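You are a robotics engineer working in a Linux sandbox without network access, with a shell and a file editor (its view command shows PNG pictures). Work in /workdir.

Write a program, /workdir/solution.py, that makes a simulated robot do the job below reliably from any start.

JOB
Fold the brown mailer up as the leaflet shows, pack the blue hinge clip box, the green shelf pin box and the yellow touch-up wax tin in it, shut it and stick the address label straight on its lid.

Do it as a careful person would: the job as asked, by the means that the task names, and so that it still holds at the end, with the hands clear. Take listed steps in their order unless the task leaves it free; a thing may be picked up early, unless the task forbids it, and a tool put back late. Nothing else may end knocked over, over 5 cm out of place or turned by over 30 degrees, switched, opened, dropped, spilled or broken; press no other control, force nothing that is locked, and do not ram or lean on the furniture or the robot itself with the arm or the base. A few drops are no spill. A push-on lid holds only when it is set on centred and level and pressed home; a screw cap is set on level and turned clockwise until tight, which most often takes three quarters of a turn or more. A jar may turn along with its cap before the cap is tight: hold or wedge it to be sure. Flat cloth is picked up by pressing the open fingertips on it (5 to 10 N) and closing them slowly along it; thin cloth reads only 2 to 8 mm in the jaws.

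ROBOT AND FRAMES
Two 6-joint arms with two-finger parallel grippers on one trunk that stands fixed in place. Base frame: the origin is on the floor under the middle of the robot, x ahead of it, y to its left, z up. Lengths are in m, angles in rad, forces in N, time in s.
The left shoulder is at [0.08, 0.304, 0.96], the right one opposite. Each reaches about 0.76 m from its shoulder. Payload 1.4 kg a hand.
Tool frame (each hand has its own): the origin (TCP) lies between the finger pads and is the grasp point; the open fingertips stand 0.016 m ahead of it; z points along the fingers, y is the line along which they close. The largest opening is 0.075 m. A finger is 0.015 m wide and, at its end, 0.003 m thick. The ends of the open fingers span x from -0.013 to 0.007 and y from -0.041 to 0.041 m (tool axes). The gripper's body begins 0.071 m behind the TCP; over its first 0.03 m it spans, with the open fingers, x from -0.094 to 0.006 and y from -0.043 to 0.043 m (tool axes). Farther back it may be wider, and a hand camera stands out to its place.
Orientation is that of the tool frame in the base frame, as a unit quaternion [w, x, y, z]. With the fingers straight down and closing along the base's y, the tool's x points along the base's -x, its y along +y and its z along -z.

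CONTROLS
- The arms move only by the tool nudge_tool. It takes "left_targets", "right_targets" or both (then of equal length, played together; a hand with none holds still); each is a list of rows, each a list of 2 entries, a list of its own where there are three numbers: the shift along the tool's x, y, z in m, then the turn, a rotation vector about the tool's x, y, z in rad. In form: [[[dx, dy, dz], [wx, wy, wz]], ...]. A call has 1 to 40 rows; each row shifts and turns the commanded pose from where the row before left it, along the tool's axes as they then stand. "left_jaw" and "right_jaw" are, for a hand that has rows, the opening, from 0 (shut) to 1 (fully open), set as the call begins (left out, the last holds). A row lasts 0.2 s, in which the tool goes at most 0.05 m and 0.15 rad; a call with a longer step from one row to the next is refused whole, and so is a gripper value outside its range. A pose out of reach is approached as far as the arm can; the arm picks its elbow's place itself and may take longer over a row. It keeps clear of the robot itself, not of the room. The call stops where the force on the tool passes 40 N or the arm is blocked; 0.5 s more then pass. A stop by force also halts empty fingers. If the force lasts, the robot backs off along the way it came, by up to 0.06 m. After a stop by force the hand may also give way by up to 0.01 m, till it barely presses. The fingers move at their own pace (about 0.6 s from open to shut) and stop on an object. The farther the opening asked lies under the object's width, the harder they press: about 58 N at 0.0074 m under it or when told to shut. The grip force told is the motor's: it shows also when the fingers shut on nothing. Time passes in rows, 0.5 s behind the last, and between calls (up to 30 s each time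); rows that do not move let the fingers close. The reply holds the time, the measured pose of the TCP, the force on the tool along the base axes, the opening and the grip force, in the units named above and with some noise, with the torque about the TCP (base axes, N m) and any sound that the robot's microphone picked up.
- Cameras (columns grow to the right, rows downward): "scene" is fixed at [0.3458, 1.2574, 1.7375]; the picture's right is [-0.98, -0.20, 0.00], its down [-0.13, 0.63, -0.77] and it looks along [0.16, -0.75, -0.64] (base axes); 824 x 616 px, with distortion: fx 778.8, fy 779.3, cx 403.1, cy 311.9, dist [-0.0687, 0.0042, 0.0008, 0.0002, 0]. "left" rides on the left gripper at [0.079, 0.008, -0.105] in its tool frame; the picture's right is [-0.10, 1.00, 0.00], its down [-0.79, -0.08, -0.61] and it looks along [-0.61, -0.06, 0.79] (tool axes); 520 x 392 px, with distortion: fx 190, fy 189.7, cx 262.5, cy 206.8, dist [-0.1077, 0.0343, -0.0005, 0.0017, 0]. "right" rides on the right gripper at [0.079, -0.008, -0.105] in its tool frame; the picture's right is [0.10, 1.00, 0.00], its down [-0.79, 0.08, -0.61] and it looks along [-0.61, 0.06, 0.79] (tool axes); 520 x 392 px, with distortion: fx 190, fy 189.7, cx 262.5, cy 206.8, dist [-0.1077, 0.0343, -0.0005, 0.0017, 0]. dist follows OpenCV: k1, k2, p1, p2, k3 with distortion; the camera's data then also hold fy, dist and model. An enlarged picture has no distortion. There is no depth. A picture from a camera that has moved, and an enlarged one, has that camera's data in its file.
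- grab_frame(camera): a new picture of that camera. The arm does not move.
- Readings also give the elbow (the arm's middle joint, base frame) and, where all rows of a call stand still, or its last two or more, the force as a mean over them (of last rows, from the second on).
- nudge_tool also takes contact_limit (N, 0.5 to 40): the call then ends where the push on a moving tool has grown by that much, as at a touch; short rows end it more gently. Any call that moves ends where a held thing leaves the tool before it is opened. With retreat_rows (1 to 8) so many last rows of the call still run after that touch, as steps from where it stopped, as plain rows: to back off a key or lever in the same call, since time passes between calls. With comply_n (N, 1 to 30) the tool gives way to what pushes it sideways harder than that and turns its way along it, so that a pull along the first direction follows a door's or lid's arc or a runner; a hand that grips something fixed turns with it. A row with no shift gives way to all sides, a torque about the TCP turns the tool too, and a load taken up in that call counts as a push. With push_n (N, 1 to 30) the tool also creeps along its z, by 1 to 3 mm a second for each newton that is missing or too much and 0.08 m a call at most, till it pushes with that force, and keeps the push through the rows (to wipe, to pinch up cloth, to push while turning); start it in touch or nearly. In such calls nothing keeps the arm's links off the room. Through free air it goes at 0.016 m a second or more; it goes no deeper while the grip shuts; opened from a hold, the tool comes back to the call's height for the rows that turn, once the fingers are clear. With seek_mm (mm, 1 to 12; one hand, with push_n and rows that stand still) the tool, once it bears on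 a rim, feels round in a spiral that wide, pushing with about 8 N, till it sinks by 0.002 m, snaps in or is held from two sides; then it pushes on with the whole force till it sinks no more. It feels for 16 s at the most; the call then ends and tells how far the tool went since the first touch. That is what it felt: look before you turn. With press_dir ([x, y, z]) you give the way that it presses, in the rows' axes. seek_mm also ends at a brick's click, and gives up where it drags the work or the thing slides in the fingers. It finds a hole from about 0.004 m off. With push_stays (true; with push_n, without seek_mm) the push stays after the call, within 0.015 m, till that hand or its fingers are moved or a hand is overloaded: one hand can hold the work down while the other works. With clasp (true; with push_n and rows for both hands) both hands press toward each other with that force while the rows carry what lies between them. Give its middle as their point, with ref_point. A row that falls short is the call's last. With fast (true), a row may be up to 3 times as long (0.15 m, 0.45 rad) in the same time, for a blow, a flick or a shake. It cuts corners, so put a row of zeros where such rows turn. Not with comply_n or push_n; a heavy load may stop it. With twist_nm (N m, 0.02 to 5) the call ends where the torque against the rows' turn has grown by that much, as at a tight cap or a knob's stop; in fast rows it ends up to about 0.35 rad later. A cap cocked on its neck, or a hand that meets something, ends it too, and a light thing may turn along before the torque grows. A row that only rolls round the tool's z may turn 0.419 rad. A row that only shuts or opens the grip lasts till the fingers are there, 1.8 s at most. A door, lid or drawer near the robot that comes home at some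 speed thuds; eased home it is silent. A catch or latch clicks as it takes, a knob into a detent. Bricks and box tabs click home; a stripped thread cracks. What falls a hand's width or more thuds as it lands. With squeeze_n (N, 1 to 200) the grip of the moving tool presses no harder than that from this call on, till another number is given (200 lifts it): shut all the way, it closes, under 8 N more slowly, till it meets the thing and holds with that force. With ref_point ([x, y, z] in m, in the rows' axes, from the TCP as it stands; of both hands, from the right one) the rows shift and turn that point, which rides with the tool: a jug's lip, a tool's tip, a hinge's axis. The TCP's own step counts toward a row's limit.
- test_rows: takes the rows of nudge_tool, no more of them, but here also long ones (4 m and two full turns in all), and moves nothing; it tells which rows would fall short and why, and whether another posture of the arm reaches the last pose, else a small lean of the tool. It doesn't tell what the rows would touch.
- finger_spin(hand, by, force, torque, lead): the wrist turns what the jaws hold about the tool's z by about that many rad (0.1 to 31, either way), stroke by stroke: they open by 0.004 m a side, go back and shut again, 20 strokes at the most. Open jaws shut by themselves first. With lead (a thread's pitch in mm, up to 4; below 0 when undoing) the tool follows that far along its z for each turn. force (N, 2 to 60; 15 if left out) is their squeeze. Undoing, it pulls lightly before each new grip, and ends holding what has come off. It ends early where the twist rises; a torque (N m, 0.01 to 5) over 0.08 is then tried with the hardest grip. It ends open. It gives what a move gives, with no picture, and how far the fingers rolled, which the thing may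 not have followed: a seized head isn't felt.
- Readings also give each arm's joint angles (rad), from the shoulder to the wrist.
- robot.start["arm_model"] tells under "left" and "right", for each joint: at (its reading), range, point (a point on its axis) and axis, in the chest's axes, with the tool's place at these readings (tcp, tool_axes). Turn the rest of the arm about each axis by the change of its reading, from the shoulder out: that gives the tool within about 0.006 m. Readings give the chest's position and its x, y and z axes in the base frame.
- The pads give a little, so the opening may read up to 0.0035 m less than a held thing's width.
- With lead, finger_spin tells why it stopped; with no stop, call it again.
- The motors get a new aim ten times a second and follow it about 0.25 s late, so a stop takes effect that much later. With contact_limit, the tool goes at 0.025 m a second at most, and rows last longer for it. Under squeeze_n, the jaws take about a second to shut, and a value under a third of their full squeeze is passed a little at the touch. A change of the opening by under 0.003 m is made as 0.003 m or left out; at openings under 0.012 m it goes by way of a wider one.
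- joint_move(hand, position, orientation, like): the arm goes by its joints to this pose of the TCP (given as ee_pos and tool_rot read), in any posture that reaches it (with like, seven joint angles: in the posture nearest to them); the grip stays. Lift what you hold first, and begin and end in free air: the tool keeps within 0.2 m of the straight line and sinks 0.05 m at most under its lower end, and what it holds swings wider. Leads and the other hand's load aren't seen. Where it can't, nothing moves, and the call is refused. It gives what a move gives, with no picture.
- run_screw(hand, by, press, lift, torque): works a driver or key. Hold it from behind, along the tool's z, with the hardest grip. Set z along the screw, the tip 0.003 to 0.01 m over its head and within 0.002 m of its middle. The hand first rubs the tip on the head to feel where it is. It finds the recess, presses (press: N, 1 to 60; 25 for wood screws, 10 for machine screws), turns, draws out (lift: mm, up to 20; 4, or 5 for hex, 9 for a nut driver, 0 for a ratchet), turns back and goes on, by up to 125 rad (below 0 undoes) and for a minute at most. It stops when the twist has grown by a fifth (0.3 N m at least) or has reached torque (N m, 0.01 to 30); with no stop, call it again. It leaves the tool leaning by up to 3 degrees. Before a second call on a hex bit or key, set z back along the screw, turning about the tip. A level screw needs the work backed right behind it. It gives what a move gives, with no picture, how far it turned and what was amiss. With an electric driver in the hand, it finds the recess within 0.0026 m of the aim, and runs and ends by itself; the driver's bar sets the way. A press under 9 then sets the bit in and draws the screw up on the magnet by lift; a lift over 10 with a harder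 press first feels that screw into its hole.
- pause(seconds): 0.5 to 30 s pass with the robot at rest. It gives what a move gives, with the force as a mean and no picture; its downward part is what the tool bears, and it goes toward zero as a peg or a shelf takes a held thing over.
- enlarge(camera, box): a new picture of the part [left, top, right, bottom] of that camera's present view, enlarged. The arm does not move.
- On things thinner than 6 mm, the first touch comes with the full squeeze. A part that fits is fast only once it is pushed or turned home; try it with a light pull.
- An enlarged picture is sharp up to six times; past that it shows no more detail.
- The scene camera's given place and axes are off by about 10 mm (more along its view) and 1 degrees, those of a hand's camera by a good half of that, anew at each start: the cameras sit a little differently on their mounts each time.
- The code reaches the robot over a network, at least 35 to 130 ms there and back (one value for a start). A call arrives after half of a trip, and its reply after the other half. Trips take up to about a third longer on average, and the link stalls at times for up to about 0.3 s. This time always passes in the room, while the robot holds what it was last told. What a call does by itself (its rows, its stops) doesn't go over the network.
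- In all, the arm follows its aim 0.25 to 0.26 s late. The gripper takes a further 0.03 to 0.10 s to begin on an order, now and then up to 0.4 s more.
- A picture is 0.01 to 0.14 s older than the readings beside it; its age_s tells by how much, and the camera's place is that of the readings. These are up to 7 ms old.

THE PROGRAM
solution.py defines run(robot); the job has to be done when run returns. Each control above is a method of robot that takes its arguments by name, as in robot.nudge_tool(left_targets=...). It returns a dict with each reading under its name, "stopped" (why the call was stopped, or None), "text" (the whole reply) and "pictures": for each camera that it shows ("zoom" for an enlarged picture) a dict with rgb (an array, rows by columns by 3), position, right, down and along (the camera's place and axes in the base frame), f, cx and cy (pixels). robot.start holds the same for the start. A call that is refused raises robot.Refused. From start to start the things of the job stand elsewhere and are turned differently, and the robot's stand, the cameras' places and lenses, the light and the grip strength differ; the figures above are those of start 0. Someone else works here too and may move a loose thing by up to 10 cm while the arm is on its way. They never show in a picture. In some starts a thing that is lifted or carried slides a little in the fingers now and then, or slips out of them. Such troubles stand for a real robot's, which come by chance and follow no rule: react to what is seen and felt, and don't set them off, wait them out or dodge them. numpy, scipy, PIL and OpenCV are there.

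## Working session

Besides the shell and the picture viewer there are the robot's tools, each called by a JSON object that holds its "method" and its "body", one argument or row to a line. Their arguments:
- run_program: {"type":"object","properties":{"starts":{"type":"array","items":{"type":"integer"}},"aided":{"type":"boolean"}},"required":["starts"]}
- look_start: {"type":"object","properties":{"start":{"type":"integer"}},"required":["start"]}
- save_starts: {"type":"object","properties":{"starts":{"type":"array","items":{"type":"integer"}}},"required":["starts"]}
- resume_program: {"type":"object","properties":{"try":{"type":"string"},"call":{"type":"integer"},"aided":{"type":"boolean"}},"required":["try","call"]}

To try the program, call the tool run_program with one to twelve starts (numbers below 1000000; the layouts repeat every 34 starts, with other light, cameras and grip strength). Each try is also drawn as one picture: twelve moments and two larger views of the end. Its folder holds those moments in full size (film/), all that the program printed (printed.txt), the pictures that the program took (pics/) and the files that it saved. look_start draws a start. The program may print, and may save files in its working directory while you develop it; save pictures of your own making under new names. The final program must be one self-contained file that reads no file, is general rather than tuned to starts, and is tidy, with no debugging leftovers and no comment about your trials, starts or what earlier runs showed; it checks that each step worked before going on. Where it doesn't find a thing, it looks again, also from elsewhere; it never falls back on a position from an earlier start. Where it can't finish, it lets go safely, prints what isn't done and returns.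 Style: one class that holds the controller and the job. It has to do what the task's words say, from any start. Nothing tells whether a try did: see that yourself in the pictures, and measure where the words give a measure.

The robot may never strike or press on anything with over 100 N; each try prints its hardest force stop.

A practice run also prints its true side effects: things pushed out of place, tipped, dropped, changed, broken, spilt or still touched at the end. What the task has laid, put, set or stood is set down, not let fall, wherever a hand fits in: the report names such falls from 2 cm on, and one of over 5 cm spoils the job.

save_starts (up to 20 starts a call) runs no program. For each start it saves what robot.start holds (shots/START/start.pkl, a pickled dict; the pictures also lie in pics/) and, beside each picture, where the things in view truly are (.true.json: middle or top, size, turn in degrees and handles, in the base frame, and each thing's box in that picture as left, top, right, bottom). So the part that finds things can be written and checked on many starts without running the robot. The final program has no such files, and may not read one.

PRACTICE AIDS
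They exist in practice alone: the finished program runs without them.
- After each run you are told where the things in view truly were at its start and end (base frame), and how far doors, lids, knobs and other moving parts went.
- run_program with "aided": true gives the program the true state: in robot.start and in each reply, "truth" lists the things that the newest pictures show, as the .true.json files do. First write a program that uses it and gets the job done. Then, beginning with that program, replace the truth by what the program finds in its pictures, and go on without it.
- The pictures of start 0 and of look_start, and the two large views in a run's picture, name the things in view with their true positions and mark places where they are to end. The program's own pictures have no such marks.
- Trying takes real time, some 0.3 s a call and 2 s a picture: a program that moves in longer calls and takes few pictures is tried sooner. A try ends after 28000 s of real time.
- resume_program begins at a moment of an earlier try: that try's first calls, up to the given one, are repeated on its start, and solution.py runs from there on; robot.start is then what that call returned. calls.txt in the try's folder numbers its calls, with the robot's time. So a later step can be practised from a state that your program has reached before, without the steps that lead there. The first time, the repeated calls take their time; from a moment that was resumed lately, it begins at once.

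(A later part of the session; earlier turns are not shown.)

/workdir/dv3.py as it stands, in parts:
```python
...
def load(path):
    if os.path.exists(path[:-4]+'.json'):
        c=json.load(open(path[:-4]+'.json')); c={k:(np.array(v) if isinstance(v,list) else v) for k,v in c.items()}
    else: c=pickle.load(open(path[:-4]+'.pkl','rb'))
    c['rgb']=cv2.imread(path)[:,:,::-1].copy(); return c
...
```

```bash
cd /workdir && cat src/c_vision.py; cat dv3.py mont.py dry.py
```

```text
# ---------------------------------------------------------------- pictures

def make_view(picture):
    """A picture with its camera, its log brightness, how brown it is and where it shows the dark hands."""
    rgb = picture['rgb']
    told = pose(nearest_rotation(np.column_stack([picture[k] for k in ('right', 'down', 'along')])),
                picture['position'])
    log = np.log(cv2.GaussianBlur(rgb.astype(np.float32), (0, 0), 0.7) + 4)
    bright = log.mean(2)
    brown = cv2.GaussianBlur(log[..., 0] - 0.5 * log[..., 1] - 0.5 * log[..., 2], (0, 0), 0.7)
    level, block = np.percentile(bright, 75), np.ones((7, 7), np.uint8)
    dark = ((bright < level - 0.85) & (brown < np.percentile(brown, 75) - 0.08)) | (bright < level - 1.3)
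    dark = cv2.dilate(cv2.morphologyEx(np.uint8(dark), cv2.MORPH_OPEN, block), block)
    return SimpleNamespace(
        rgb=rgb, told=told, prior=told, pose=told, size=np.array(rgb.shape[1::-1]),
        focal=np.array([picture['f'], picture.get('fy', picture['f'])]), centre=np.array([picture['cx'], picture['cy']]),
        dist=np.array(picture.get('dist', np.zeros(5)), float), layers=np.dstack([bright, brown, np.float32(dark)]))


def project(view, points):
    d = (np.asarray(points, float) - view.pose[:3, 3]) @ view.pose[:3, :3]
    depth = np.maximum(d[..., 2], 1e-3)
    x, y = d[..., 0] / depth, d[..., 1] / depth
    k1, k2, p1, p2, _ = view.dist
    r2 = np.minimum(x * x + y * y, 6)
    g = 1 + k1 * r2 + k2 * r2 * r2
    return np.stack([x * g + 2 * p1 * x * y + p2 * (r2 + 2 * x * x),
                     y * g + p1 * (r2 + 2 * y * y) + 2 * p2 * x * y], -1) * view.focal + view.centre


def in_picture(view, uv, margin=4):
    return ((uv > margin) & (uv < view.size - 1 - margin)).all(-1)


def sample(image, uv, fill=1):
    flat = np.clip(uv, -1e4, 1e4).astype(np.float32).reshape(uv.shape[0], -1, 2)
    out = cv2.remap(image, flat[..., 0], flat[..., 1], cv2.INTER_LINEAR, borderValue=(fill,) * 4)
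    return out.reshape(uv.shape[:-1] + image.shape[2:])


def level_grid(x_range, y_range, z, cell):
    """Points of a level plane, rows along x and columns along y."""
    x, y = np.meshgrid(np.arange(*x_range, cell), np.arange(*y_range, cell), indexing='ij')
    return np.dstack([x, y, np.full_like(x, z)])


def blank_candidates(view, count=10, cell=0.005):
    """Poses at which the flat blank's outline lies best on the steps from bench colour to card colour."""
    grid = level_grid((-0.05, 0.95), (-0.55, 0.65), BENCH, cell)
    layers = sample(view.layers, project(view, grid))
    seen = np.float32(layers[..., 2] < 0.05)
    weight = cv2.GaussianBlur(seen, (0, 0), 1.2)
    brown = cv2.GaussianBlur(layers[..., 1] * seen, (0, 0), 1.2) / (weight + 1e-3)
    slope = np.dstack(np.gradient(brown)) * (weight > 0.6)[..., None]
    slope = cv2.GaussianBlur(slope / np.hypot(np.linalg.norm(slope, axis=2), 0.008)[..., None], (0, 0), 1.2)
    cut = RIMS.kind == CUT
    middle, outward = (RIMS.a + RIMS.b)[cut] / 2, RIMS.outward[cut]
    spectra = [np.fft.rfft2(slope[..., i]) for i in range(2)]
    headings, scores = np.arange(-180, 180, 5), []
    for heading in headings:
        R = turn_z(heading)[:2, :2]
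        stamp = np.zeros(slope.shape)
        np.add.at(stamp, tuple((np.round(middle @ R.T / cell).astype(int) % slope.shape[:2]).T), -outward @ R.T)
        scores.append(np.fft.irfft2(sum(spectra[i] * np.conj(np.fft.rfft2(stamp[..., i])) for i in range(2)),
                                    slope.shape[:2]))
    scores = np.array(scores)
    scores[:, (np.abs(grid[..., 0] - 0.43) > 0.27) | (np.abs(grid[..., 1] - 0.06) > 0.36)] = -np.inf
    found = []
    for _ in range(count):
        k, i, j = np.unravel_index(scores.argmax(), scores.shape)
        found.append(on_bench(*grid[i, j, :2], headings[k]))
        scores[np.abs(wrap(headings - headings[k])) < 8, max(i - 3, 0):i + 4, max(j - 3, 0):j + 4] = -np.inf
    return found


def visible_rims(view, frames):
    """The rim pieces that the view shows: index, ends, kind and on which side alone card lies, if on one."""
    eye, M = view.pose[:3, 3], frames[RIMS.panel]
    to_eye = np.einsum('nji,nj->ni', M[:, :3, :3], eye - M[:, :3, 3])
    to_eye -= np.c_[(RIMS.a + RIMS.b) / 2, np.full(len(M), CARD / 2)]
    from_above, facing = to_eye[:, 2] > 0, (to_eye[:, :2] * RIMS.outward).sum(1) > 0
    bent = (M[:, :3, 2] * frames[RIMS.beyond][:, :3, 2]).sum(1) < np.cos(np.radians(12))
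    kind = np.where((RIMS.kind == CREASE) & bent, FOLD, RIMS.kind)
    steep = np.abs(to_eye[:, 2]) / np.linalg.norm(to_eye, axis=1)
    kind = np.where((kind == CUT) & ((to_eye[:, :2] * RIMS.outward).sum(1) > 2 * np.abs(to_eye[:, 2])), FLUTES, kind)
    height = np.where(kind == FLUTES, CARD / 2, np.where(from_above ^ (facing & (kind == CUT)), CARD, 0))
    a, b = (np.einsum('nij,nj->ni', M[:, :3, :3], np.c_[end, height]) + M[:, :3, 3] for end in (RIMS.a, RIMS.b))
    middle = (a + b) / 2
    k = np.nonzero(in_picture(view, project(view, a)) & in_picture(view, project(view, b))
                   & ((middle - eye) @ view.pose[:3, 2] > 0.03) & ((kind != CREASE) | (RIMS.beyond < RIMS.panel))
                   & ((steep > 0.06) | (kind == FLUTES)))[0]
    k = k[~behind_card(middle[k], eye, frames)]
    ray = middle[k] - eye
    aside = np.cross(b[k] - a[k], ray)
    aside *= (0.018 * np.linalg.norm(ray, axis=1) / np.linalg.norm(aside, axis=1))[:, None]
    card = behind_card(eye + 3 * np.r_[ray + aside, ray - aside], eye, frames).reshape(2, -1).astype(int)
    return k, a[k], b[k], kind[k], card[0] - card[1]


def edge_strength(view, a, b, kind, side, reach):
    """How much each line across a rim piece looks like that rim, pixel by pixel, and whether it is in the clear."""
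    ua, ub = project(view, a), project(view, b)
    length = np.linalg.norm(ub - ua, axis=1)
    normal = (ub - ua)[:, ::-1] * [1, -1] / np.maximum(length, 1e-6)[:, None]
    uv = (ua[:, None, None] + (ub - ua)[:, None, None] * np.linspace(0.1, 0.9, 5)[:, None, None]
          + normal[:, None, None] * np.arange(-reach - 3, reach + 4)[:, None])
    bright, brown, dark = np.moveaxis(sample(view.layers, uv).mean(1), 2, 0)
    step = np.abs(bright[:, 4:-2] - bright[:, 2:-4])
    colour = (brown[:, 4:-2] - brown[:, 2:-4]) * side[:, None]
    groove = (bright[:, 6:] + bright[:, :-6]) / 2 - (bright[:, 2:-4] + bright[:, 3:-3] + bright[:, 4:-2]) / 3

    def level(x):
        return np.maximum(x, 0) / (1 + np.maximum(x, 0))
    kind = kind[:, None]
    strength = np.select([kind == FLUTES, side[:, None] != 0, (kind == CREASE) | (kind == SLIT)],
                         [level(groove / 0.07), 0.6 * level(colour / 0.02) + 0.4 * level(step / 0.08), level(groove / 0.03)],
                         level(step / 0.06))
    return strength, dark[:, 3:-3] < 0.1, normal, np.clip(length / 6, 0.2, 1.5)


def fit_mailer(views, box, angles, free=None, box_slack=(0.01, 0.05), camera_slack=(0.002, 0.006),
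               widths=(12, 9, 6, 4, 3, 2, 1.5, 1.5)):
    """Moves the box, the free creases (name: slack in degrees) and the cameras till the rims lie on the edges seen."""
    free, angles = free or {}, dict(angles)
    first = 3 + len(free)
    slack = np.r_[box_slack[0], box_slack, np.radians(list(free.values())),
                  np.tile(np.repeat(camera_slack, 3), len(views))]
    moved = np.zeros(len(slack))
    result = SimpleNamespace(box=box, angles=angles, score=0, count=0, poses=[v.prior for v in views])
    for view in views:
        view.pose = view.prior
    for width in widths:
        local, reach, parts = panel_frames(angles), int(2.5 * width + 2), []
        frames = np.array([box @ local[n] for n in NAMES])
        for i, view in enumerate(views):
            k, a, b, kind, side = visible_rims(view, frames)
            if len(k) < 3:
                continue
            strength, clear, normal, weight = edge_strength(view, a, b, kind, side, reach)
            P = (a + b) / 2
            G = np.stack([((project(view, P + e) - project(view, P)) * normal).sum(1) for e in np.eye(3) * 1e-4], 1) * 1e4
            J = np.zeros((len(k), len(slack)))
            J[:, :2], J[:, 2] = G[:, :2], np.cross(P - box[:3, 3], G)[:, 2]
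            for c, name in enumerate(free):
                M, panel = box @ local[name], PANELS[name]
                lever = np.cross(P - apply(M, [*panel.point, CARD / 2]), G)
                J[:, 3 + c] = CARRIES[name][RIMS.panel[k]] * (lever @ M[:3, :3] @ [*panel.axis, 0])
            J[:, first + 6 * i:first + 6 * i + 6] = -np.c_[G, np.cross(P - view.pose[:3, 3], G)]
            parts.append((J, strength ** 2 * clear, weight, clear[:, reach], k))
        if not parts:
            return result
        J, strength, weight, clear, k = (np.concatenate(x) for x in zip(*parts))
        offsets, step = np.arange(-reach, reach + 1), np.zeros(len(slack))
        for _ in range(6):
            near = np.exp(-0.5 * ((offsets - (J @ step)[:, None]) / width) ** 2)
            mass = (strength * near).sum(1)
            target = (strength * near * offsets).sum(1) / (mass + 1e-9)
            w = weight * mass / (mass + 0.03 * near.sum(1) + 0.1) / (width ** 2 + 1) / 2
            information = J.T @ (w[:, None] * J) + np.diag(slack ** -2.0)
            step = np.linalg.solve(information, J.T @ (w * target) - moved / slack ** 2)
        moved += step
        box = pose(rexp(UP * step[2]) @ box[:3, :3], box[:3, 3] + [*step[:2], 0])
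        for c, name in enumerate(free):
            angles[name] = angles.get(name, 0) + np.degrees(step[3 + c])
        for view, c in zip(views, step[first:].reshape(-1, 6)):
            view.pose = pose(rexp(c[3:]) @ view.pose[:3, :3], view.pose[:3, 3] + c[:3])
    hit = np.sqrt((strength * (np.abs(offsets - (J @ step)[:, None]) < 1.6)).max(1))
    weight = weight * clear
    result.box, result.poses, result.covariance = box, [v.pose for v in views], np.linalg.inv(information)
    result.score, result.count = (hit * weight).sum() / (weight.sum() + 5), weight.sum()
    result.hit, result.weight, result.panel = hit, weight, RIMS.panel[k]
    return result


def evidence(fit):
    return (fit.score - 0.3) * fit.count


def scan_crease(views, box, angles, name, span, step=2.5):
    """The angles within the span at which the rims that this crease carries lie best on edges, best first."""
    tried = np.arange(span[0], span[1] + 1, step)
    support = np.zeros(len(tried))
    for i, angle in enumerate(tried):
        local = panel_frames({**angles, name: angle})
        frames = np.array([box @ local[n] for n in NAMES])
        for view in views:
            _, a, b, kind, side = visible_rims(view, frames)
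            if len(a):
                strength, clear, _, weight = edge_strength(view, a, b, kind, side, 2)
                support[i] += (((strength * clear).max(1) - 0.33) * weight * clear[:, 2]).sum()
    padded = np.r_[-np.inf, support, -np.inf]
    peaks = np.nonzero((support >= padded[:-2]) & (support >= padded[2:]))[0]
    return tried[peaks[np.argsort(-support[peaks])]]


def measure_mailer(views, box, angles, spans, slack=(0.008, 0.06)):
    """The box's pose and the angles of the creases named, each of which may lie anywhere in its span."""
    free = {name: 12 for name in spans}
    best = fit_mailer(views, box, angles, free, slack)
    for name, span in [*spans.items()] * min(len(spans), 2):
        for view, placed in zip(views, best.poses):
            view.pose = placed
        fits = [fit_mailer(views, best.box, {**best.angles, name: angle}, free, slack, widths=(2, 1.5, 1.5))
                for angle in scan_crease(views, best.box, best.angles, name, span)[:2]]
        best = max([best] + fits, key=evidence)
    return best


def locate_blank(view):
    """The flat blank anywhere in a view whose camera is known only roughly."""
    fits = [fit_mailer([view], box, {}, box_slack=(0.03, 0.15), camera_slack=(0.012, 0.05),
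                       widths=(9, 7, 5, 4, 3, 2, 1.5, 1.5)) for box in blank_candidates(view)]
    return max(fits, key=evidence)


import json,glob,pickle,sys,time,os
for _f in ('a_base','b_mailer','c_vision'): exec(open(f'/workdir/src/{_f}.py').read())
np.set_printoptions(precision=4,suppress=True,linewidth=200)
def load(path):
    if os.path.exists(path[:-4]+'.json'):
        c=json.load(open(path[:-4]+'.json')); c={k:(np.array(v) if isinstance(v,list) else v) for k,v in c.items()}
    else: c=pickle.load(open(path[:-4]+'.pkl','rb'))
    c['rgb']=cv2.imread(path)[:,:,::-1].copy(); return c
def truth(s):
    th={}
    for f in glob.glob(f'/workdir/shots/{s%34}/pics/*.true.json'):
        for t in json.load(open(f))['things']: th[t['name']]=t
    return th
def sheet(ims,cols,f='/workdir/v/a.png'):
    h=max(i.shape[0] for i in ims); w=max(i.shape[1] for i in ims)
    ims=[cv2.copyMakeBorder(i,0,h-i.shape[0],0,w-i.shape[1],0) for i in ims]
    ims=list(ims)+[ims[0]*0]*(-len(ims)%cols); cv2.imwrite(f,np.vstack([np.hstack(ims[i:i+cols]) for i in range(0,len(ims),cols)]))
def draw(v,B,ang,scale=1.0,text=''):
    im=cv2.resize(v.rgb[:,:,::-1],None,fx=scale,fy=scale,interpolation=cv2.INTER_CUBIC if scale>=1 else cv2.INTER_AREA); L=panel_frames(ang)
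    if B is not None:
      k,A,Bq,kind,_=visible_rims(v,np.array([B@L[n] for n in NAMES]))
      for a,b,c in zip(project(v,A),project(v,Bq),kind):
        a,b=a+(b-a)*0.25,b-(b-a)*0.25
        cv2.line(im,tuple(np.int32(((a+.5)*scale-.5)*16)),tuple(np.int32(((b+.5)*scale-.5)*16)),[(255,0,0),(0,160,0),(0,0,255),(255,0,255),(0,255,255),(255,255,255)][c],1,cv2.LINE_AA,4)
    cv2.putText(im,text,(2,14),0,0.5,(0,0,255),1)
    return im
def pview(path):
    c=load(path); v=make_view(c); v.pose=v.prior=c['prior']; v.c=c; return v
def tangles(c):
    return {k.replace('lid wing','wing'):t['now'] for k,t in c['truth'].items() if 'now' in t}
import sys,cv2,numpy as np
def mont(files,out,cols=3,w=520,labels=True):
    ims=[]
    for f in files:
        im=cv2.imread(f) if isinstance(f,str) else f
        h=int(im.shape[0]*w/im.shape[1]); im=cv2.resize(im,(w,h),interpolation=cv2.INTER_AREA if w<im.shape[1] else cv2.INTER_CUBIC)
        if labels and isinstance(f,str):
            p=f.split('/'); t=(p[-3] if len(p)>2 else '')+'/'+p[-1][:-4]
            cv2.putText(im,t,(3,14),0,0.45,(0,0,0),3); cv2.putText(im,t,(3,14),0,0.45,(0,255,255),1)
        ims.append(im)
    H=max(i.shape[0] for i in ims); rows=(len(ims)+cols-1)//cols
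    o=np.zeros((rows*H,cols*w,3),np.uint8)
    for k,i in enumerate(ims): o[k//cols*H:k//cols*H+i.shape[0],k%cols*w:(k%cols+1)*w]=i
    cv2.imwrite(out,o)
if __name__=='__main__':
    mont(sys.argv[4:],sys.argv[1],int(sys.argv[2]),int(sys.argv[3]))
exec(open('/workdir/clr.py').read().split("if __name__")[0])
class Dry(MailerJob):
    def __init__(s,x=0.40,y=0.0,h=-90,angles=None,thr=0.004,quiet=False):
        st=pickle.load(open('/workdir/shots/32/start.pkl','rb')); s.rec={h:[] for h in HANDS}; s.ready=False
        super().__init__(types.SimpleNamespace(start=st)); s.box=on_bench(x,y,h); s.angles.update(angles or {}); s.thr=thr; s.n=0; s.ready=True; s.quiet=quiet; s.angle_fn=None; s.extra=[]
    def true_pose(s,h): return s.arms[h].aim if s.ready else s.read_pose(h)
    def felt(s,h): return s.arms[h].force[:3]
    def call(s,*a,**k): return None
    def anchor(s,h): pass
    def log(s,*a): pass
    def look(s,h): pass
    def shot(s,*a,**k): pass
    def track(s,*a,**k): return types.SimpleNamespace(score=0.6)
    def settle(s,*a,**k): return 0
    def put(s,h,M,jaw=None):
        M=M[0] if isinstance(M,tuple) else M; a=s.arms[h]; a.q=solve_joints(a.model,M,a.model.at)[0]; a.aim=a.sent=M; a.force=np.zeros(6)
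        if jaw is not None: a.jaw=jaw
    def command_for(s,hand,aim,force):
        M=super().command_for(hand,aim,force); s.rec[hand].append((aim,force,s.arms[hand].q.copy(),M)); return M
    def send(s,commands,jaws,options):
        s.n+=1
        for h in jaws: s.arms[h].jaw=jaws[h]
        for h,c in commands.items(): s.arms[h].sent=c[-1]
        n=max(len(r) for r in s.rec.values()); W={}; 
        def note(k,v): W[k]=min(W.get(k,9),v)
        for i in range(n):
            ang=dict(s.angles); M={h:(s.rec[h][i][0] if s.rec[h] else s.arms[h].aim) for h in HANDS}
            if s.angle_fn: ang.update(s.angle_fn({h:apply(inverse(s.box)@M[h],TIP) for h in HANDS}))
            fr=panel_frames(ang); C={h:cloud(inverse(s.box)@M[h],s.arms[h].jaw) for h in HANDS}
            for h in HANDS:
                for k,P in C[h].items():
                    k=k[:3]
                    if s.rec[h] and k!='tip': note(f'{h[0]}{k}-bench',P[:,2].min()-0.003)
                    if P[:,2].min()>0.26: continue
                    for nme,hull in zip(NAMES,HULLS):
                        if abs(fr[nme][2,2])<0.9999 or fr[nme][2,3]>0.002: note(f'{h[0]}{k}-{SH(nme)}',panel_dist(P,fr[nme],hull))
                if s.rec[h]:
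                    aim,F,q,Mc=s.rec[h][i]; m=s.arms[h].model; e=gap(forward(m,q)[0],aim)
                    if e[0]>0.002 or e[1]>0.02: note(f'{h[0]}IK',-max(e[0],e[1]*0.1))
                    qc,_=solve_joints(m,Mc,q); Wc=forward(m,qc)[2]; mg=np.minimum(qc-m.limits[:,0],m.limits[:,1]-qc)
                    if mg.min()<0.06: note(f'{h[0]}lim{mg.argmin()}',mg.min()*0.057)
                    for k,p,r in(('w3',Wc[3],0.098),('w4',Wc[4],0.104),('cam',apply(Mc,[0.087,0,-0.118]),0.06),('palm',apply(Mc,[-0.09,0,-0.08]),0.1)):
                        note(f'{h[0]}BODY{k}',np.hypot(max(p[0]-0.12,0),max(p[2]-0.836,0))-r-0.01)
            A,B=(np.vstack(list(C[h].values()))[::2] for h in HANDS); note('HANDS',cKDTree(A).query(B)[0].min()-0.008)
            A,B=(np.vstack(list(cloud(s.rec[h][i][3] if s.rec[h] else s.arms[h].sent,s.arms[h].jaw).values()))[::2] for h in HANDS); note('CMD',cKDTree(A).query(B)[0].min()-0.016)
        o=' '.join(f'{k}:{v*1e3:.0f}' for k,v in W.items() if v<s.thr)
        if o or not s.quiet: print(f'{s.n:2d} rows{len(next(iter(commands.values())))-1} '+' '.join(f"{h[0]}{fm(apply(inverse(s.box)@s.arms[h].aim,TIP)*1e3)}" for h in commands),o)
        s.rec={h:[] for h in HANDS}; return True
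```

```bash
cd /workdir && ls runs/068_start32 runs/068_start32/* | head -80; tail -40 runs/068_start32/printed.txt
```

```text
runs/068_start32/calls.txt
runs/068_start32/ck_flaps.pkl
runs/068_start32/film.png
runs/068_start32/p352_left.pkl
runs/068_start32/p352_left.png
runs/068_start32/p356_left.pkl
runs/068_start32/p356_left.png
runs/068_start32/p357_right.pkl
runs/068_start32/p357_right.png
runs/068_start32/p377_right.pkl
runs/068_start32/p377_right.png
runs/068_start32/p378_right.pkl
runs/068_start32/p378_right.png
runs/068_start32/p392_right.pkl
runs/068_start32/p392_right.png
runs/068_start32/p396_left.pkl
runs/068_start32/p396_left.png
runs/068_start32/p397_left.pkl
runs/068_start32/p397_left.png
runs/068_start32/p398_right.pkl
runs/068_start32/p398_right.png
runs/068_start32/p402_scene.pkl
runs/068_start32/p402_scene.png
runs/068_start32/p411_scene.pkl
runs/068_start32/p411_scene.png
runs/068_start32/p418_right.pkl
runs/068_start32/p418_right.png
runs/068_start32/p419_scene.pkl
runs/068_start32/p419_scene.png
runs/068_start32/p421_right.pkl
runs/068_start32/p421_right.png
runs/068_start32/printed.txt
runs/068_start32/solution.py

runs/068_start32:
calls.txt
ck_flaps.pkl
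film
film.png
p352_left.pkl
p352_left.png
p356_left.pkl
p356_left.png
p357_right.pkl
p357_right.png
p377_right.pkl
p377_right.png
p378_right.pkl
p378_right.png
p392_right.pkl
p392_right.png
p396_left.pkl
p396_left.png
p397_left.pkl
p397_left.png
p398_right.pkl
p398_right.png
p402_scene.pkl
p402_scene.png
p411_scene.pkl
p411_scene.png
p418_right.pkl
p418_right.png
p419_scene.pkl
p419_scene.png
p421_right.pkl
p421_right.png
pics
printed.txt
solution.py

runs/068_start32/film:
00_605s.png
01_638s.png
02_638s.png
03_673s.png
04_673s.png
05_708s.png
06_708s.png
07_747s.png
339 pinched l tip[-104 57 117] err[7 -1 -4] F[-1 1 -0] lw=-0 dbox[-4 -1 -0]
340 turned l tip[-85 36 118] err[1 2 -3] F[-0 -2 2] lw=91 dbox[-4 -1 -0]
342 push 114 l tip[-68 32 120] err[-7 4 -2] F[2 -1 1] lw=97 dbox[-4 -1 -0] tilt1
343 push 135 l tip[-56 42 121] err[-6 5 -1] F[2 -0 1] lw=129 lid=-4 dbox[-3 -0 -0] tilt1
344 push 157 l tip[-36 57 126] err[7 9 4] F[0 0 2] bw=88 lw=166 lid=-7 dbox[-3 -0 -0]
347 settled l tip[-45 49 118] err[-2 -0 -4] F[-1 -4 6] lw=150 lid=-5 dbox[-3 1 -0]
348 dwelt l tip[-45 48 118] err[-2 -1 -4] F[-1 -3 5]  dbox[-3 1 -0]
352 peek  lw=89 lid=-2 dbox[-3 1 -0]
357 track 0.74 n636  |  dbox[-3 -1 1]
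364 pinched r tip[111 54 115] err[0 -3 -5] F[0 -0 0] bw=89 dbox[1 -2 -0]
365 turned r tip[91 32 117] err[5 -1 -4] F[-0 -1 2] rw=91 dbox[1 -2 -0]
367 push 114 r tip[74 28 120] err[13 1 -2] F[-3 1 0] rw=98 dbox[1 -2 -0] tilt1
368 push 135 r tip[60 40 122] err[10 3 -1] F[-3 2 -0] lid=-4 rw=135 dbox[0 -2 -0] tilt1
369 push 157 r tip[42 57 128] err[-1 8 6] F[-1 2 1] bw=88 lid=-6 rw=168 dbox[1 -1 -0]
372 settled r tip[41 49 122] err[-1 0 1] F[-0 0 1] rw=161 dbox[1 -1 -0]
373 dwelt r tip[42 49 122] err[-1 -0 -0] F[-0 0 1]  dbox[1 -1 -0]
377 peek  lid=-1 rw=93 dbox[1 -1 -0]
378 track 0.72 n270  |  dbox[-5 -0 0]
382 pinched r tip[27 60 199] err[2 -3 -3] F[-1 1 -2] tf=7 dbox[-5 -0 0]
383 turned r tip[29 30 180] err[4 4 3] F[1 -2 2] lw=88 tf=75 dbox[-5 -0 0] tilt1
385 leant r tip[30 2 178] err[5 6 1] F[1 -4 2] bw=91 lid=12 tf=60 dbox[-5 -0 0]
386 opened r tip[27 -4 173] err[2 4 7] F[0 -1 -1] lid=8 dbox[-5 -0 0]
387 push 90 r tip[27 -3 165] err[2 9 17] F[-1 2 -6] lid=6 tf=79 dbox[-5 -0 0]
388 push 115 r tip[26 9 158] err[1 14 25] F[-1 2 -8] lid=1 tf=97 dbox[-5 -0 0]
392 peek  tf=56 dbox[-5 -0 0]
396 peek   dbox[-5 -0 0]
398 track 0.76 n528  |  dbox[-3 2 0]
== flaps call 398 t=745
401 wedged r tip[28 24 146] err[3 0 -0] F[-1 2 -7] lid=10 tf=122 dbox[-3 2 0]
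403 moved r tip[28 8 128] err[3 9 2] F[-1 1 -7] lid=24 tf=129 dbox[-3 2 0]
405 lid 32 r tip[27 1 125] err[2 2 -0] F[-1 -1 -6] lid=27 dbox[-4 -2 0]
   !! 406 stopped in row 5 (right hand): the held thing left the tool; the commanded pose is now the measured one
406 moved r tip[28 -5 109] err[0 0 0] F[0 -0 0] lid=38 tf=134 dbox[-5 -0 0]
406 lid 50 r tip[28 -5 109] err[0 0 0] F[0 -0 0]  dbox[-5 -0 0]
407 moved r tip[28 -3 93] err[3 21 17] F[-0 1 -3] lid=47 tf=139 dbox[-5 2 0]
410 lid 68 r tip[27 -32 65] err[2 -8 -11] F[-1 -1 -4] lid=79 tf=129 dbox[-5 -9 0]
413 in r tip[28 -40 76] err[3 -2 -3] F[0 -1 -1] lid=72 tf=103 dbox[-5 -11 -2]
414 down r tip[28 -44 60] err[3 -1 0] F[-1 -0 -14] lw=89 lid=91 tf=88 dbox[-3 -12 -2]
418 peek  lid=82 tf=96 dbox[-4 -12 -2]
421 peek   dbox[-4 -12 -2]
```

```bash
cd /workdir && R=runs/068_start32; python3 mont.py v/a.png 3 560 $R/p402_scene.png $R/p411_scene.png $R/p419_scene.png $R/p398_right.png $R/p421_right.png $R/p396_left.png; python3 -c "
import pickle
c=pickle.load(open('$R/p421_right.pkl','rb'))
for k,t in c['truth'].items(): print(k,t)
" | cut -c1-330
```

```text
brown mailer {'name': 'brown mailer', 'centre': [0.395, 0.061, 0.741], 'size': [0.196, 0.111, 0.003], 'yaw': -87.0, 'tilt': 0, 'foot_top_z': [0.74, 0.743], 'n': 421}
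blue hinge clip box {'name': 'blue hinge clip box', 'centre': [0.505, 0.387, 0.749], 'size': [0.09, 0.052, 0.018], 'yaw': 174.0, 'tilt': 0, 'foot_top_z': [0.74, 0.758], 'n': 421}
inside {'name': 'brown mailer inside', 'top': [0.399, 0.061, 0.743], 'size': [0.152, 0.084], 'yaw': -87.0, 'n': 421}
green shelf pin box {'name': 'green shelf pin box', 'centre': [0.448, 0.25, 0.748], 'size': [0.064, 0.044, 0.016], 'yaw': -6.0, 'tilt': 0, 'foot_top_z': [0.74, 0.756], 'n': 421}
yellow touch-up wax tin {'name': 'yellow touch-up wax tin', 'centre': [0.572, 0.26, 0.748], 'size': [0.048, 0.048, 0.016], 'yaw': -102.0, 'tilt': 0, 'foot_top_z': [0.74, 0.756], 'n': 421}
address label {'name': 'address label', 'centre': [0.525, -0.32, 0.815], 'size': [0.06, 0.08, 0.0], 'yaw': -111.0, 'tilt': 0, 'foot_top_z': [0.815, 0.816], 'n': 421}
left front ear {'name': 'brown mailer left front ear', 'centre': [0.364, 0.158, 0.77], 'handles': [[0.382, 0.161, 0.766]], 'moves': 'turns', 'axis': [0.0, 0.0, -1.0], 'pivot': [0.339, 0.155, 0.772], 'now': 89.5, 'shut_open': [90.0, 0.0], 'n': 330}
left inner wall {'name': 'brown mailer left inner wall', 'centre': [0.401, 0.152, 0.773], 'handles': [[0.401, 0.152, 0.751]], 'moves': 'turns', 'axis': [1.0, 0.09, 0.0], 'pivot': [0.401, 0.153, 0.802], 'now': 99.5, 'shut_open': [90.0, 0.0], 'n': 400}
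left wall top {'name': 'brown mailer left wall top', 'centre': [0.39, 0.156, 0.801], 'moves': 'turns', 'axis': [1.0, 0.05, 0.0], 'pivot': [0.39, 0.159, 0.801], 'now': 79.7, 'shut_open': [90.0, 0.0], 'n': 421}
right inner wall {'name': 'brown mailer right inner wall', 'centre': [0.4, -0.031, 0.773], 'handles': [[0.4, -0.03, 0.751]], 'moves': 'turns', 'axis': [-1.0, -0.05, 0.0], 'pivot': [0.4, -0.031, 0.802], 'now': 99.0, 'shut_open': [90.0, 0.0], 'n': 421}
left outer wall {'name': 'brown mailer left outer wall', 'centre': [0.39, 0.159, 0.771], 'moves': 'turns', 'axis': [1.0, 0.05, 0.0], 'pivot': [0.39, 0.159, 0.741], 'now': 89.6, 'shut_open': [90.0, 0.0], 'n': 421}
label feeder {'name': 'label feeder', 'centre': [0.565, -0.336, 0.777], 'size': [0.12, 0.118, 0.075], 'yaw': -111.0, 'tilt': 0, 'foot_top_z': [0.74, 0.815], 'n': 23}
right wall top {'name': 'brown mailer right wall top', 'centre': [0.4, -0.034, 0.801], 'moves': 'turns', 'axis': [-1.0, -0.05, 0.0], 'pivot': [0.4, -0.038, 0.801], 'now': 80.2, 'shut_open': [90.0, 0.0], 'n': 421}
right front ear {'name': 'brown mailer right front ear', 'centre': [0.375, -0.036, 0.77], 'handles': [[0.394, -0.034, 0.766]], 'moves': 'turns', 'axis': [0.0, 0.0, 1.0], 'pivot': [0.351, -0.037, 0.772], 'now': 89.5, 'shut_open': [90.0, 0.0], 'n': 410}
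front wall {'name': 'brown mailer front wall', 'centre': [0.339, 0.058, 0.771], 'moves': 'turns', 'axis': [-0.05, 1.0, 0.0], 'pivot': [0.339, 0.058, 0.741], 'now': 89.4, 'shut_open': [90.0, 0.0], 'n': 421}
left back ear {'name': 'brown mailer left back ear', 'centre': [0.4, 0.2, 0.77], 'handles': [[0.381, 0.196, 0.766]], 'moves': 'turns', 'axis': [0.01, 0.0, 1.0], 'pivot': [0.424, 0.204, 0.772], 'now': 89.5, 'shut_open': [90.0, 0.0], 'n': 320}
right outer wall {'name': 'brown mailer right outer wall', 'centre': [0.4, -0.038, 0.771], 'moves': 'turns', 'axis': [-1.0, -0.05, 0.0], 'pivot': [0.4, -0.037, 0.741], 'now': 89.6, 'shut_open': [90.0, 0.0], 'n': 421}
right back ear {'name': 'brown mailer right back ear', 'centre': [0.435, 0.013, 0.77], 'handles': [[0.416, 0.009, 0.766]], 'moves': 'turns', 'axis': [-0.01, 0.0, -1.0], 'pivot': [0.459, 0.017, 0.772], 'now': 89.5, 'shut_open': [90.0, 0.0], 'n': 323}
right lid wing {'name': 'brown mailer right lid wing', 'centre': [0.47, -0.113, 0.854], 'handles': [[0.471, -0.134, 0.865]], 'moves': 'turns', 'axis': [-0.14, 0.01, -0.99], 'pivot': [0.471, -0.091, 0.852], 'now': 0.0, 'shut_open': [90.0, 0.0], 'n': 138}
back wall {'name': 'brown mailer back wall', 'centre': [0.45, 0.064, 0.771], 'moves': 'turns', 'axis': [0.05, -1.0, 0.0], 'pivot': [0.45, 0.064, 0.741], 'now': 91.0, 'shut_open': [90.0, 0.0], 'n': 416}
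left lid wing {'name': 'brown mailer left lid wing', 'centre': [0.484, 0.104, 0.854], 'handles': [[0.489, 0.124, 0.865]], 'moves': 'turns', 'axis': [0.14, -0.01, 0.99], 'pivot': [0.48, 0.082, 0.852], 'now': -6.7, 'shut_open': [90.0, 0.0], 'n': 138}
lid {'name': 'brown mailer lid', 'centre': [0.396, 0.061, 0.807], 'moves': 'turns', 'axis': [0.05, -1.0, 0.0], 'pivot': [0.449, 0.064, 0.8], 'now': 82.3, 'shut_open': [90.0, 0.0], 'n': 421}
tuck flap {'name': 'brown mailer tuck flap', 'centre': [0.342, 0.058, 0.787], 'handles': [[0.342, 0.058, 0.769]], 'moves': 'turns', 'axis': [0.05, -1.0, 0.0], 'pivot': [0.343, 0.058, 0.813], 'now': 96.3, 'shut_open': [90.0, 0.0], 'n': 421}
right wing {'name': 'brown mailer right lid wing', 'centre': [0.397, -0.025, 0.785], 'handles': [[0.383, -0.025, 0.767]], 'moves': 'turns', 'axis': [0.99, 0.05, -0.12], 'pivot': [0.402, -0.026, 0.807], 'now': 93.0, 'shut_open': [90.0, 0.0], 'n': 421}
left wing {'name': 'brown mailer left lid wing', 'centre': [0.388, 0.148, 0.785], 'handles': [[0.374, 0.147, 0.766]], 'moves': 'turns', 'axis': [-0.99, -0.05, 0.12], 'pivot': [0.393, 0.148, 0.807], 'now': 89.0, 'shut_open': [90.0, 0.0], 'n': 421}
```

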